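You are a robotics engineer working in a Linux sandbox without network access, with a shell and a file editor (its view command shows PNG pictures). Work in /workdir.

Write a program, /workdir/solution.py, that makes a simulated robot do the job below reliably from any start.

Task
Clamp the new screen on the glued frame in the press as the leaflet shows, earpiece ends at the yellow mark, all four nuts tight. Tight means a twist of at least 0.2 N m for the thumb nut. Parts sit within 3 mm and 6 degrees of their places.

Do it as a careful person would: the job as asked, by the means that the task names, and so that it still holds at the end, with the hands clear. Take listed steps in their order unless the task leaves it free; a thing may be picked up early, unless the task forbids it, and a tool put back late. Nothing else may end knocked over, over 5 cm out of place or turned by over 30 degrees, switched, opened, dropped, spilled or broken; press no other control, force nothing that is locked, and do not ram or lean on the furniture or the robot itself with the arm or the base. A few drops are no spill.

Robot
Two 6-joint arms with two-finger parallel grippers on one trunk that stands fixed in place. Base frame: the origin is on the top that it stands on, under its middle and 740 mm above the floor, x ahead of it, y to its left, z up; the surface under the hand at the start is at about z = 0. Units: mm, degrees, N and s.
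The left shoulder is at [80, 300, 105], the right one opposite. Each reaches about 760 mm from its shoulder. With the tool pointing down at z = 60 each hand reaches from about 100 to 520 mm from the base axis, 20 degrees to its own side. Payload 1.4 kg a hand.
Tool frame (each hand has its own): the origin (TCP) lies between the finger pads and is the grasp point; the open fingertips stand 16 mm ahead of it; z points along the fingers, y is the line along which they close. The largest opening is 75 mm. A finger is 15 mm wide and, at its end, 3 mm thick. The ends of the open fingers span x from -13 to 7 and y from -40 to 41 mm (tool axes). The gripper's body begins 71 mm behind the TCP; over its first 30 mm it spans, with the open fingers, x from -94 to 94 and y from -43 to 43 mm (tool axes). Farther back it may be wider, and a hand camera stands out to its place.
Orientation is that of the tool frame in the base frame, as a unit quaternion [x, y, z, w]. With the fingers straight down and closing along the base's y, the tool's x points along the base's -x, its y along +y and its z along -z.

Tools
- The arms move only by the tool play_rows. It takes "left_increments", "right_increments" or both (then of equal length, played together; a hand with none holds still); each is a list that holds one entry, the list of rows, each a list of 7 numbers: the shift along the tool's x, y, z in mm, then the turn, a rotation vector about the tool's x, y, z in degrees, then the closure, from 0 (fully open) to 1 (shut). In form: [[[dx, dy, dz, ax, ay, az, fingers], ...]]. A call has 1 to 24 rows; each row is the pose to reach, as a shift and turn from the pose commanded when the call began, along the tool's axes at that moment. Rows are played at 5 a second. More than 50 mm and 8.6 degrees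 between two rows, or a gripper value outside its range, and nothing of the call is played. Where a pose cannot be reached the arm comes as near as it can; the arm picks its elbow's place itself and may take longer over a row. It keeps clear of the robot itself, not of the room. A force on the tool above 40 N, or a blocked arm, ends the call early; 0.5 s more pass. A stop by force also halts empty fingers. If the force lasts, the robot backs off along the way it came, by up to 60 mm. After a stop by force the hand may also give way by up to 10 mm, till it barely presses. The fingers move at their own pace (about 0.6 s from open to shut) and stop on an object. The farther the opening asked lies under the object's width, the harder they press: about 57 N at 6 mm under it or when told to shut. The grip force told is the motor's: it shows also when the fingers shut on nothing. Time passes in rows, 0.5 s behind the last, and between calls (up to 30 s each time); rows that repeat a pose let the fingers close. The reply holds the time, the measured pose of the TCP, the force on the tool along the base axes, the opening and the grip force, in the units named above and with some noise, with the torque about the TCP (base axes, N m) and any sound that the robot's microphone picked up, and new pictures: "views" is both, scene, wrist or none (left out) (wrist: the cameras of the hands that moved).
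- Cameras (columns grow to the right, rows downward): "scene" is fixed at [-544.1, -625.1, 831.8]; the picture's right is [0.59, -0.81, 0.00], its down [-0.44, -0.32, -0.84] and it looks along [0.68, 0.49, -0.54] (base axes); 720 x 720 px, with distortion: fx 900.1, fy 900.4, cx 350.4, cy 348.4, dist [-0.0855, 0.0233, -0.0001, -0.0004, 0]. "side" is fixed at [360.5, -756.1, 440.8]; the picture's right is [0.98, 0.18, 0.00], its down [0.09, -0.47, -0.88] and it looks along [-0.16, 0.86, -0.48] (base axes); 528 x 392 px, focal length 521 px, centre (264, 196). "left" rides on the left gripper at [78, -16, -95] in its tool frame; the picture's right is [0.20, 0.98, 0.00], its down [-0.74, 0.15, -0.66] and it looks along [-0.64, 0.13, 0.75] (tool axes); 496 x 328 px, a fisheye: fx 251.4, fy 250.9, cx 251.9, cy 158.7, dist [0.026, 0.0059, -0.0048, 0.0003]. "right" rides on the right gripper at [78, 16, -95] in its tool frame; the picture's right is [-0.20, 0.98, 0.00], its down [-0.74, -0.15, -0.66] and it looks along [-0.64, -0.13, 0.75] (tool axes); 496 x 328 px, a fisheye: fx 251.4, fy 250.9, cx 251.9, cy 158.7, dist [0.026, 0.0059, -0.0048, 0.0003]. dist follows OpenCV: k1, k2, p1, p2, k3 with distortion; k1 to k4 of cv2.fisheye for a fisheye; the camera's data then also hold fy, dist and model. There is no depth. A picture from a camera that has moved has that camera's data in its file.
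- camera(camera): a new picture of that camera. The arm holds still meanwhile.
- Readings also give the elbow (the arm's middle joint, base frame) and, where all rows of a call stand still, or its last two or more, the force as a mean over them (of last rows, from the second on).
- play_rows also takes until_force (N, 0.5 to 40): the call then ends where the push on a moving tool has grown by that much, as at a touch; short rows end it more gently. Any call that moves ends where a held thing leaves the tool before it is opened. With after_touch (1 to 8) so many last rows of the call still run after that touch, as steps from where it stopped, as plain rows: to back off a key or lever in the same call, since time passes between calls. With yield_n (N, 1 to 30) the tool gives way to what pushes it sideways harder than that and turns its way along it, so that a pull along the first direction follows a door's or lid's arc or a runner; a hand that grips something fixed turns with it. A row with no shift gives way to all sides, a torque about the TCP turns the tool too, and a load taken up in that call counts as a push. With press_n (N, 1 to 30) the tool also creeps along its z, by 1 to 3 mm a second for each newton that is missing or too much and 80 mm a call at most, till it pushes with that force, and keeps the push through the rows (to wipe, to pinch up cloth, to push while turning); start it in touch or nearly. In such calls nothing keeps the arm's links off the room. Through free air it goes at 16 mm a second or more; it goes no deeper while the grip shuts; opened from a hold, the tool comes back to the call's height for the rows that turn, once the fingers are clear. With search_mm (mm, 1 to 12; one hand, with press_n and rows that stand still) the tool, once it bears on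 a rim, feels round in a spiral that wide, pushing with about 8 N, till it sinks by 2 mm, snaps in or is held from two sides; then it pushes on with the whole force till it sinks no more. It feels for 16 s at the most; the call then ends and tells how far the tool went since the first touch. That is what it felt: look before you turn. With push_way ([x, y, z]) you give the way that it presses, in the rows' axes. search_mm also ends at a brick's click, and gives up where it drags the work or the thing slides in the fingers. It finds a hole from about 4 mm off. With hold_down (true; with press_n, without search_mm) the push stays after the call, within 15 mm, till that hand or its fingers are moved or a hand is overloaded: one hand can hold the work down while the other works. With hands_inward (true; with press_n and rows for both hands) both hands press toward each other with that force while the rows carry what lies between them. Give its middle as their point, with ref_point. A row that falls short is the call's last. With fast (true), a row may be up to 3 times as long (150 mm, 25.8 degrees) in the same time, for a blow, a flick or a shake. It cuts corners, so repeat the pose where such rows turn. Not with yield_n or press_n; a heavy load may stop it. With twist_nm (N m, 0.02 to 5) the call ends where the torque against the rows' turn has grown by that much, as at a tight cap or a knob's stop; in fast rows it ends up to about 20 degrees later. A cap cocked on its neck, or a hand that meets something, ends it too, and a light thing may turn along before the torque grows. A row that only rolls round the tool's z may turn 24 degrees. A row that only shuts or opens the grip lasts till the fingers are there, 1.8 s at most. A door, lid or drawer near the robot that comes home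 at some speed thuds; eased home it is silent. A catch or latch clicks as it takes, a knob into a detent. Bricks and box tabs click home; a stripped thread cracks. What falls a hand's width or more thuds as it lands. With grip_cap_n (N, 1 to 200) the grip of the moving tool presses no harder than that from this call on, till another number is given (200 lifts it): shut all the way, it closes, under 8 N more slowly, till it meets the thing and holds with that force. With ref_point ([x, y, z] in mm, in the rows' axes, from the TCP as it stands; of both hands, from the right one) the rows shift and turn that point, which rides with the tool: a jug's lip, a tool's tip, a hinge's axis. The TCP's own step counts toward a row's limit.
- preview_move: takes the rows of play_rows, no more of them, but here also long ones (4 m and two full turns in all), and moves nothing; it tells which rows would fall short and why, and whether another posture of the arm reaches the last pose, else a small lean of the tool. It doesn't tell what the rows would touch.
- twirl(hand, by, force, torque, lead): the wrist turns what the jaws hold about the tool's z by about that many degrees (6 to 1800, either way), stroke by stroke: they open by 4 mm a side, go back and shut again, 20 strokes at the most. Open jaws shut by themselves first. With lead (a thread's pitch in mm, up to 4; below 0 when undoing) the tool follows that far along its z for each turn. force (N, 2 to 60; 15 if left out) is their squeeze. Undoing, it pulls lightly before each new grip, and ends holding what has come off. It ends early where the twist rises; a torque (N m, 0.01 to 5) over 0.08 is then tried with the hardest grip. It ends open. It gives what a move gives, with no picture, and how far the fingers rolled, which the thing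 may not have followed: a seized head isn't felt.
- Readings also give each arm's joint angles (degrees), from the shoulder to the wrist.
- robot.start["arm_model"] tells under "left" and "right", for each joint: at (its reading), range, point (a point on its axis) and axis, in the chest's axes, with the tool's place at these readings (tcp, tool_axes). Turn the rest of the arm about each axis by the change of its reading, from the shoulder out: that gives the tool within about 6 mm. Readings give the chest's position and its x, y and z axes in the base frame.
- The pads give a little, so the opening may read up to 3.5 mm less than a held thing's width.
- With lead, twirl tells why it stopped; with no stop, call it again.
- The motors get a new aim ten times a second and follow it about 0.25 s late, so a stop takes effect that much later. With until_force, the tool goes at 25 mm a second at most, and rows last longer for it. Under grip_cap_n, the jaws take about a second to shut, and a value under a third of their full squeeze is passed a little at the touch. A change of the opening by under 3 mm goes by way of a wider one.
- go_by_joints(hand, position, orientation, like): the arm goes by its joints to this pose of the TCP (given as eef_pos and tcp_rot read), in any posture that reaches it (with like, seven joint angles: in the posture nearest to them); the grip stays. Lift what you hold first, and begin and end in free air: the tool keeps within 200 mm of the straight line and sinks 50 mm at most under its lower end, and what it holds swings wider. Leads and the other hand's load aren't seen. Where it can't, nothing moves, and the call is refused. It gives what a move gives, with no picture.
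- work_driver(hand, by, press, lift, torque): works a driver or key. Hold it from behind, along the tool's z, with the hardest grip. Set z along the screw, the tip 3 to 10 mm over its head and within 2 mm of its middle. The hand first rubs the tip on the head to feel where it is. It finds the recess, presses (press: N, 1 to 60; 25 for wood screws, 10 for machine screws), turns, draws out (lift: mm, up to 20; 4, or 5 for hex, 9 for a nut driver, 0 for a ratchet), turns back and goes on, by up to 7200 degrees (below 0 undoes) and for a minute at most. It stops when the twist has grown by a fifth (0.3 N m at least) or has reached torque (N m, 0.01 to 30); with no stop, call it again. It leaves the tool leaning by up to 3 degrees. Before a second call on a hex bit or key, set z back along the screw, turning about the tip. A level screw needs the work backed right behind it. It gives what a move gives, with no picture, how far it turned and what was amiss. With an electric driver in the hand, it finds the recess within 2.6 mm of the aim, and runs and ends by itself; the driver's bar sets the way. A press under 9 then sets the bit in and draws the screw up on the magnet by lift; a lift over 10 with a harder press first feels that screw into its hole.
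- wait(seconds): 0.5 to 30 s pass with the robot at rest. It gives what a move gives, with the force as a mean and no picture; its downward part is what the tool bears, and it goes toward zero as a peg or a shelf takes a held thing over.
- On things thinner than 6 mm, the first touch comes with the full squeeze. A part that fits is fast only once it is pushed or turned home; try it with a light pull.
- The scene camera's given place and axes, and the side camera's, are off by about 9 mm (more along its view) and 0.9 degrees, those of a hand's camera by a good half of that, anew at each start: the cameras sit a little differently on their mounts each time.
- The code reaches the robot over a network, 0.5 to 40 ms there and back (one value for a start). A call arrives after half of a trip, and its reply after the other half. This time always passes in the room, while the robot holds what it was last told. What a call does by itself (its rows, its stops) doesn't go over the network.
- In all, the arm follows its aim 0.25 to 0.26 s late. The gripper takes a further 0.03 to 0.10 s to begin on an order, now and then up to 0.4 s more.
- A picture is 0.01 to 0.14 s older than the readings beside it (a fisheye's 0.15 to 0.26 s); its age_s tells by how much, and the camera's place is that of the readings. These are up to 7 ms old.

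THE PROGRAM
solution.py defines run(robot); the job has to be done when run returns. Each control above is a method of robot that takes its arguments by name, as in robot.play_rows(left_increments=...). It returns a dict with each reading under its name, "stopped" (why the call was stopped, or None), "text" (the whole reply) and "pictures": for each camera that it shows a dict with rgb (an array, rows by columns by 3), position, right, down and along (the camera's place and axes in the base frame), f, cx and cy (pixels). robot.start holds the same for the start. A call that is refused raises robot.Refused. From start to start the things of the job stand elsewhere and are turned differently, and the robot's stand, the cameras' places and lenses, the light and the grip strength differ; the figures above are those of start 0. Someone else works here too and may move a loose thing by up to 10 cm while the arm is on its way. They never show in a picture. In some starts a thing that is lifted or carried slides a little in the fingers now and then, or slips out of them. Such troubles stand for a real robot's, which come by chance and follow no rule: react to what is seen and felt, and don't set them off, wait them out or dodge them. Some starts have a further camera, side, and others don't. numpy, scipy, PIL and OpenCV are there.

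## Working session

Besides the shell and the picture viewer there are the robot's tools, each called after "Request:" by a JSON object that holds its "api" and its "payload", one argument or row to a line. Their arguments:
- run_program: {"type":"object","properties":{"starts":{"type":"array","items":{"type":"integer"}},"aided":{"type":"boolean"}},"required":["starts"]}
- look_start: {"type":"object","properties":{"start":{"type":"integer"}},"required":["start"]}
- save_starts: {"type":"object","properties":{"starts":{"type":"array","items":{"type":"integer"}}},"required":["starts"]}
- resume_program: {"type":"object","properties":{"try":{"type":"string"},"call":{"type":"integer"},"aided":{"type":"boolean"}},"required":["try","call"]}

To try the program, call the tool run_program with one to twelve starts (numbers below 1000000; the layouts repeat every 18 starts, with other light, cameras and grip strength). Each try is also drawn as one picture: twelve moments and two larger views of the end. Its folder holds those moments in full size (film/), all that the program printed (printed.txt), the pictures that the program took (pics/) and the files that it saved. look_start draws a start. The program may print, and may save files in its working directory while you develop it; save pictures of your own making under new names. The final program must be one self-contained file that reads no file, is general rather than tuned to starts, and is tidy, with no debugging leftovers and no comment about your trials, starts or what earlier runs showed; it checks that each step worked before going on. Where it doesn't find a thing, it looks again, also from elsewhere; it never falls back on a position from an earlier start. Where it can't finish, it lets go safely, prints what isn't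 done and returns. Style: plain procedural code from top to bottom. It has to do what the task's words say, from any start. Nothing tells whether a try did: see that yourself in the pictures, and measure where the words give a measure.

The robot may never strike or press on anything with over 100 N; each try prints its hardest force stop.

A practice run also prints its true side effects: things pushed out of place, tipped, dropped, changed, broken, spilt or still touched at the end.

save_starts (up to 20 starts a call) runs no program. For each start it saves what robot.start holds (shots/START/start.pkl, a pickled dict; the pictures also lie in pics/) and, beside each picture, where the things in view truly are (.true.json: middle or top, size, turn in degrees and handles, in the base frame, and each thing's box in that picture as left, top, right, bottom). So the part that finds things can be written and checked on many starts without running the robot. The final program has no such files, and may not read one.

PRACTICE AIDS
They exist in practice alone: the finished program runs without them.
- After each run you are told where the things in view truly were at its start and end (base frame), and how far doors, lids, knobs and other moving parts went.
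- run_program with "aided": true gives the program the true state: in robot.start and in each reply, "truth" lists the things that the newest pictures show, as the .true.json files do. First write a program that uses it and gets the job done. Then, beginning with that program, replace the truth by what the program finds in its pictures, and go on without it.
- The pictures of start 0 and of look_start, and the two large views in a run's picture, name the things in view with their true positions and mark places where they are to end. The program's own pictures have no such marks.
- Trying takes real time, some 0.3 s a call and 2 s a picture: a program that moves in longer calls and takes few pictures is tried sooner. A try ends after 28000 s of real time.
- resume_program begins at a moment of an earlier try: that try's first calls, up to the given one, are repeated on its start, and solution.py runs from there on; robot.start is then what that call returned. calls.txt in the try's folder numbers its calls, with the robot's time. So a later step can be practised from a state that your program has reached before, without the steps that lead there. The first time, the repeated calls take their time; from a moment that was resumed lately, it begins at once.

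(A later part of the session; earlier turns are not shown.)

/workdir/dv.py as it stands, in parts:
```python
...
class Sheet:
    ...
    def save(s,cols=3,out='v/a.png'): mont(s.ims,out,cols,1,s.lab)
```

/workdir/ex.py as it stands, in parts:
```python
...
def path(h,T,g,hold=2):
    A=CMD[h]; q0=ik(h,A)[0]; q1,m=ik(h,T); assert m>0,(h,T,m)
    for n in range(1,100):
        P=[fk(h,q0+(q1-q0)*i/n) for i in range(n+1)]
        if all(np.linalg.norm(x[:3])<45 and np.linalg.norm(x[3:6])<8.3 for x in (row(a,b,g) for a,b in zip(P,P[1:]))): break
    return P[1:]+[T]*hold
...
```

View /workdir/runs/035_start115/film.png

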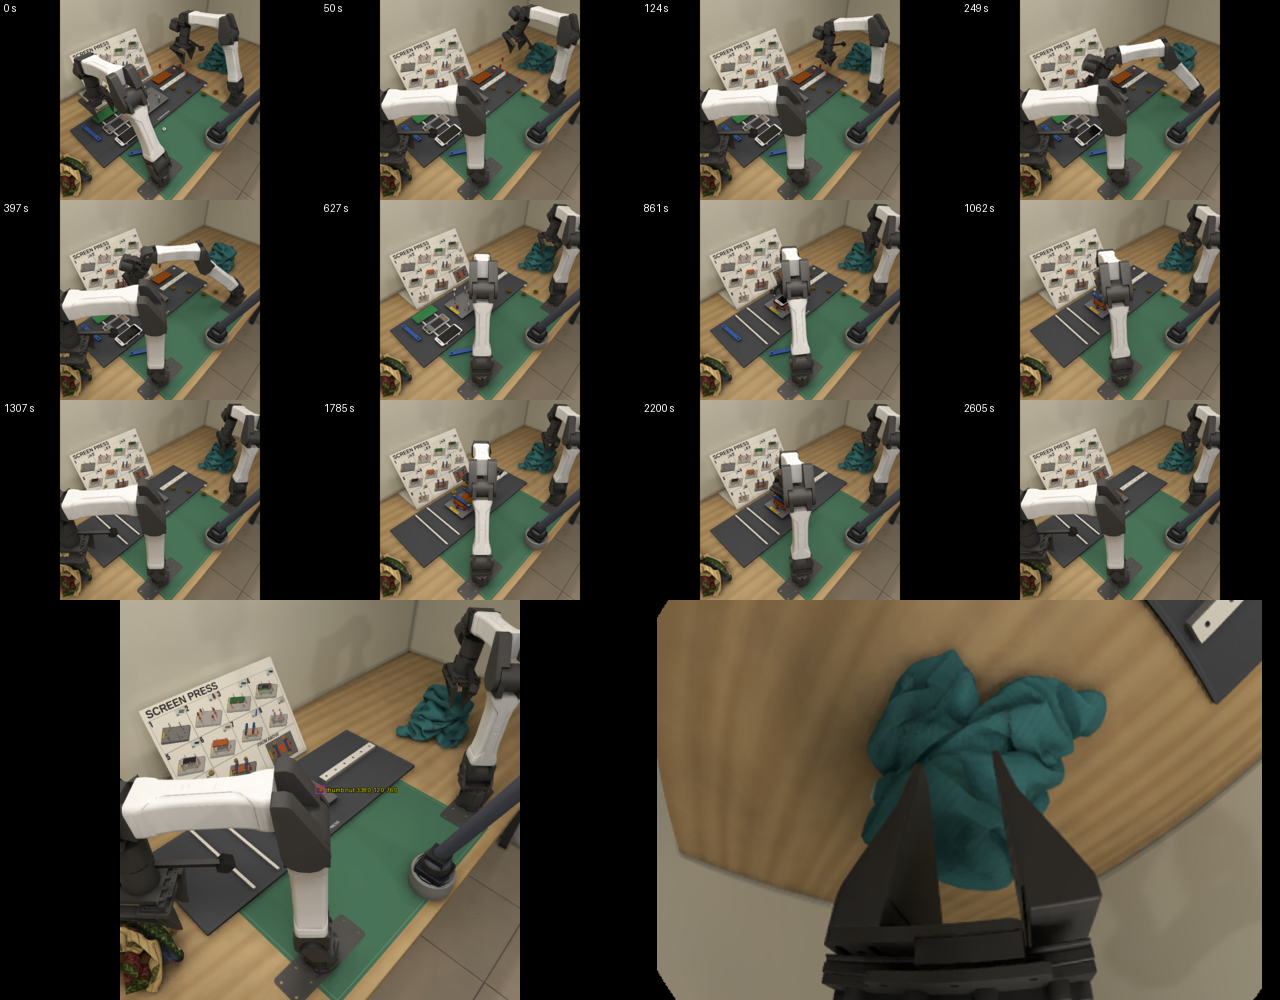

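```bash
cd /workdir; cmp solution.py old/final_ctx13b.py && echo same; python3 -m py_compile solution.py && echo compiles; ls runs | tail -14; ls runs/035_start114 runs/035_start114/film; ls runs/035_start114/pics | grep png | sort -n | tail -8
```

```text
same
compiles
034_start31
034_start4
035_start114
035_start115
035_start116
035_start117
035_start118
035_start119
035_start120
035_start121
035_start122
035_start123
035_start124
035_start125
runs/035_start114:
calls.txt
film
film.png
pics
printed.txt
solution.py

runs/035_start114/film:
00_0s.png
01_49s.png
02_144s.png
03_229s.png
04_406s.png
05_669s.png
06_1054s.png
07_1299s.png
08_1598s.png
09_1964s.png
10_2549s.png
11_2982s.png
1307_left.png
1329_left.png
1361_left.png
1389_left.png
1401_left.png
1412_left.png
1422_left.png
1431_left.png
```

```bash
cd /workdir; python3 - <<'E'
import glob,os,re
from PIL import Image,ImageDraw
ims=[]
for s in range(114,126):
    fs=sorted(glob.glob(f'runs/035_start{s}/pics/*.png'),key=lambda p:int(re.match(r'\d+',os.path.basename(p)).group()))
    im=Image.open(fs[-1]).convert('RGB'); print(s,fs[-1],im.size)
    im=im.resize((496,328)); ImageDraw.Draw(im).text((4,4),str(s),fill=(255,0,0)); ims.append(im)
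M=Image.new('RGB',(496*3,328*4))
for i,im in enumerate(ims): M.paste(im,((i%3)*496,(i//3)*328))
M.save('/tmp/end_wrist.png')
ims=[]
for s in range(114,126):
    f=sorted(glob.glob(f'runs/035_start{s}/film/*.png'))[-1]
    im=Image.open(f).convert('RGB'); print(im.size)
    im=im.resize((480,int(480*im.size[1]/im.size[0]))); ImageDraw.Draw(im).text((4,4),str(s),fill=(255,0,0)); ims.append(im)
h=max(i.size[1] for i in ims)
M=Image.new('RGB',(480*4,h*3))
for i,im in enumerate(ims): M.paste(im,((i%4)*480,(i//4)*h))
M.save('/tmp/end_film.png')
E
```

```text
114 runs/035_start114/pics/1431_left.png (496, 328)
115 runs/035_start115/pics/1390_left.png (496, 328)
116 runs/035_start116/pics/1817_left.png (496, 328)
117 runs/035_start117/pics/1220_left.png (496, 328)
118 runs/035_start118/pics/1256_right.png (496, 328)
119 runs/035_start119/pics/1410_left.png (496, 328)
120 runs/035_start120/pics/1318_left.png (496, 328)
121 runs/035_start121/pics/1145_left.png (496, 328)
122 runs/035_start122/pics/1375_left.png (496, 328)
123 runs/035_start123/pics/1318_left.png (496, 328)
124 runs/035_start124/pics/1237_right.png (496, 328)
125 runs/035_start125/pics/1241_right.png (496, 328)
(640, 400)
(640, 400)
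(640, 400)
(640, 400)
(640, 400)
(640, 400)
(640, 400)
(640, 400)
(640, 400)
(640, 400)
(640, 400)
(640, 400)
```

View /tmp/end_wrist.png

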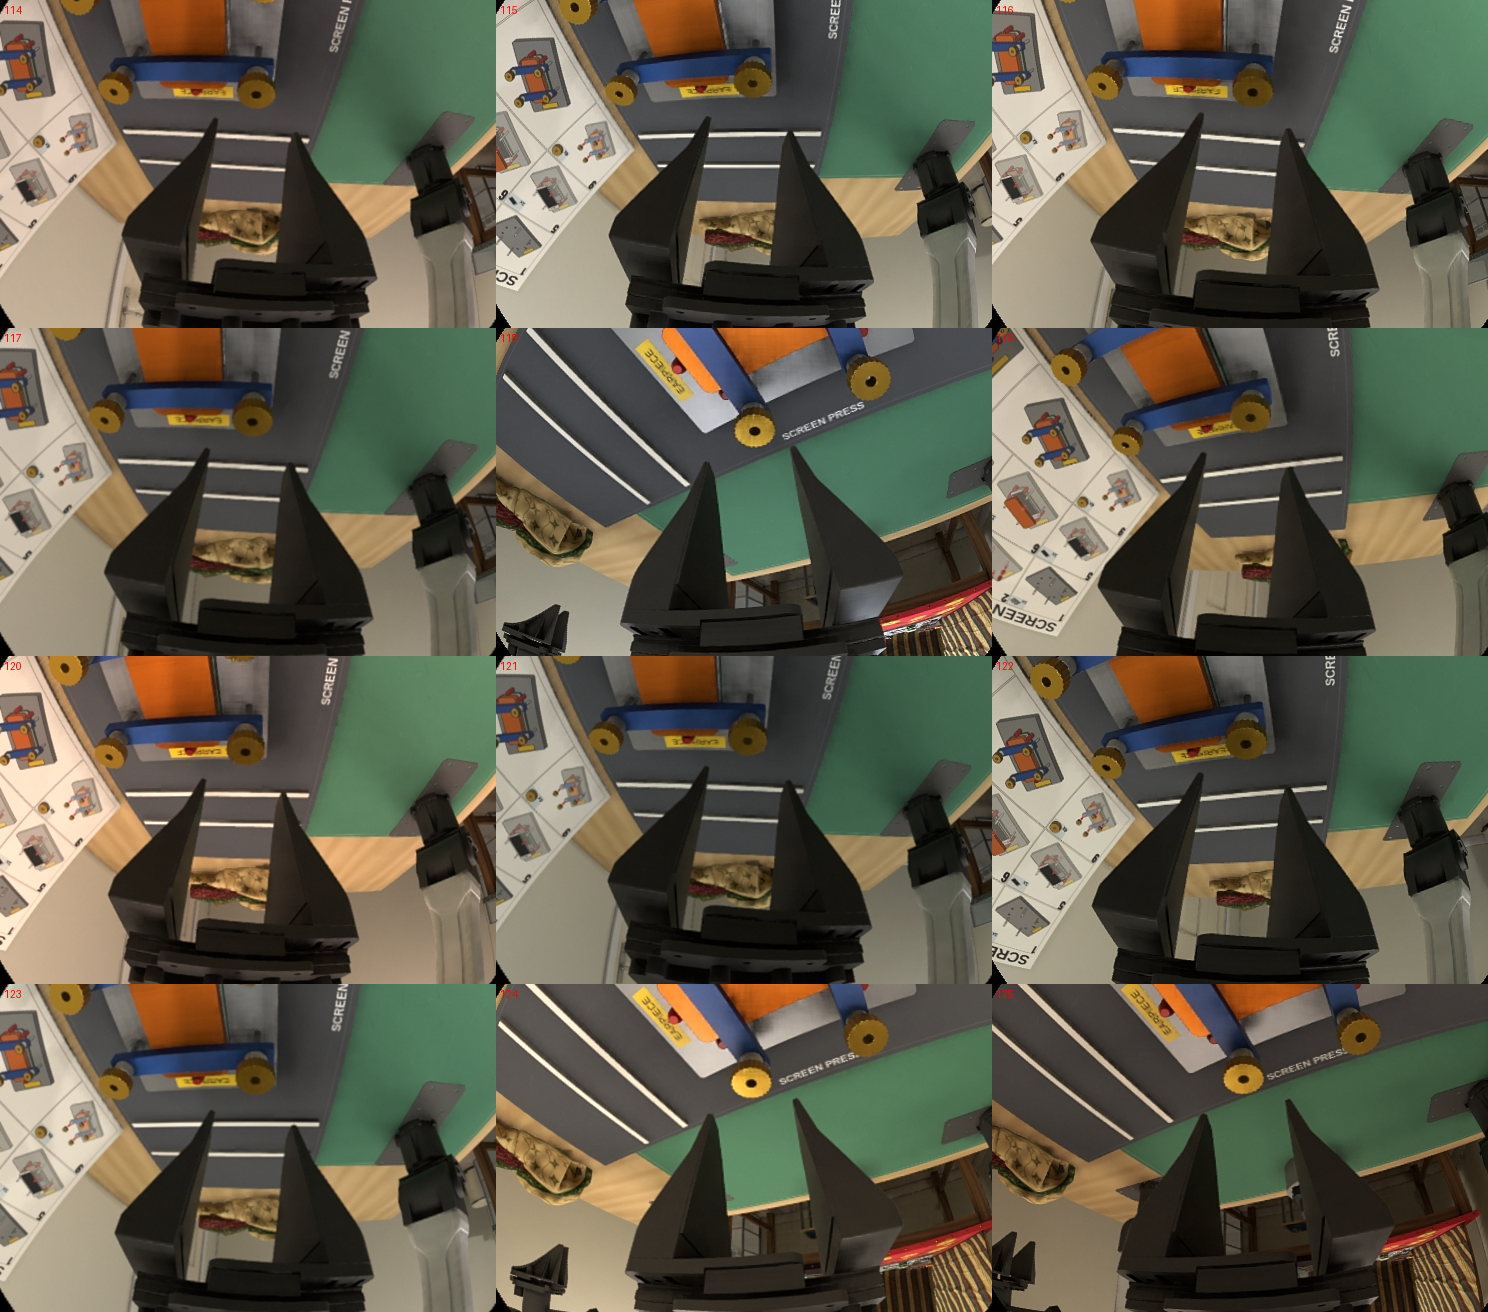

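View /tmp/end_film.png

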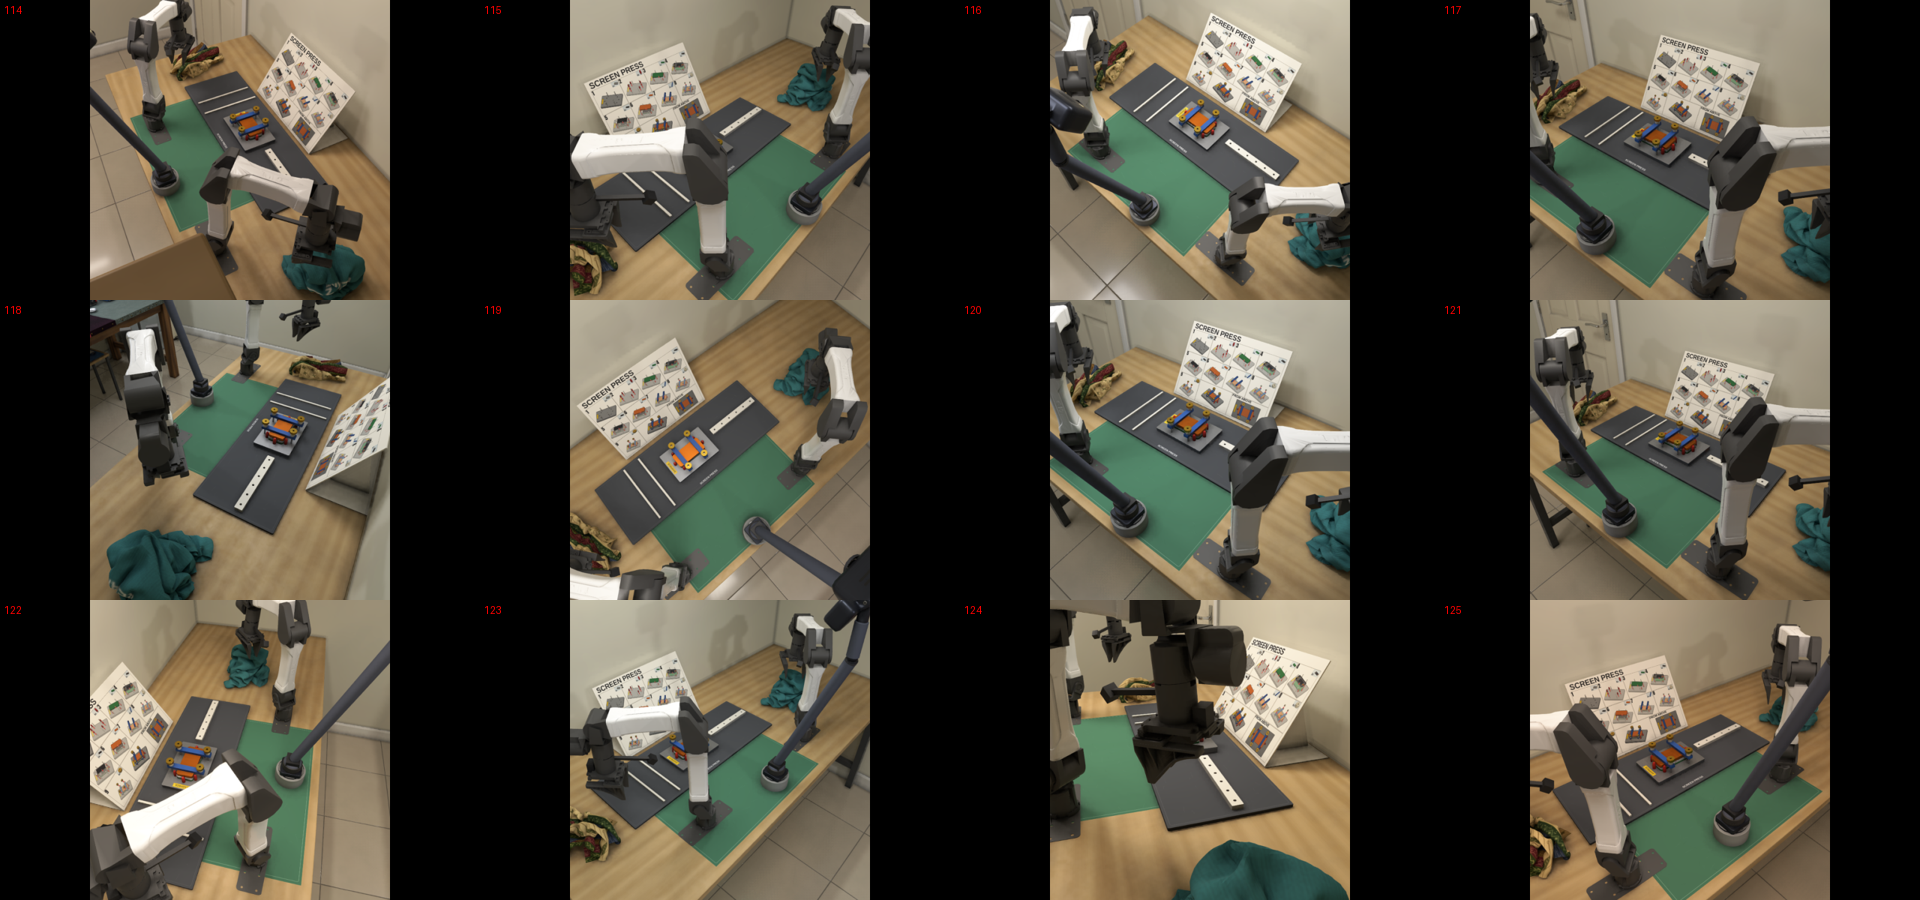

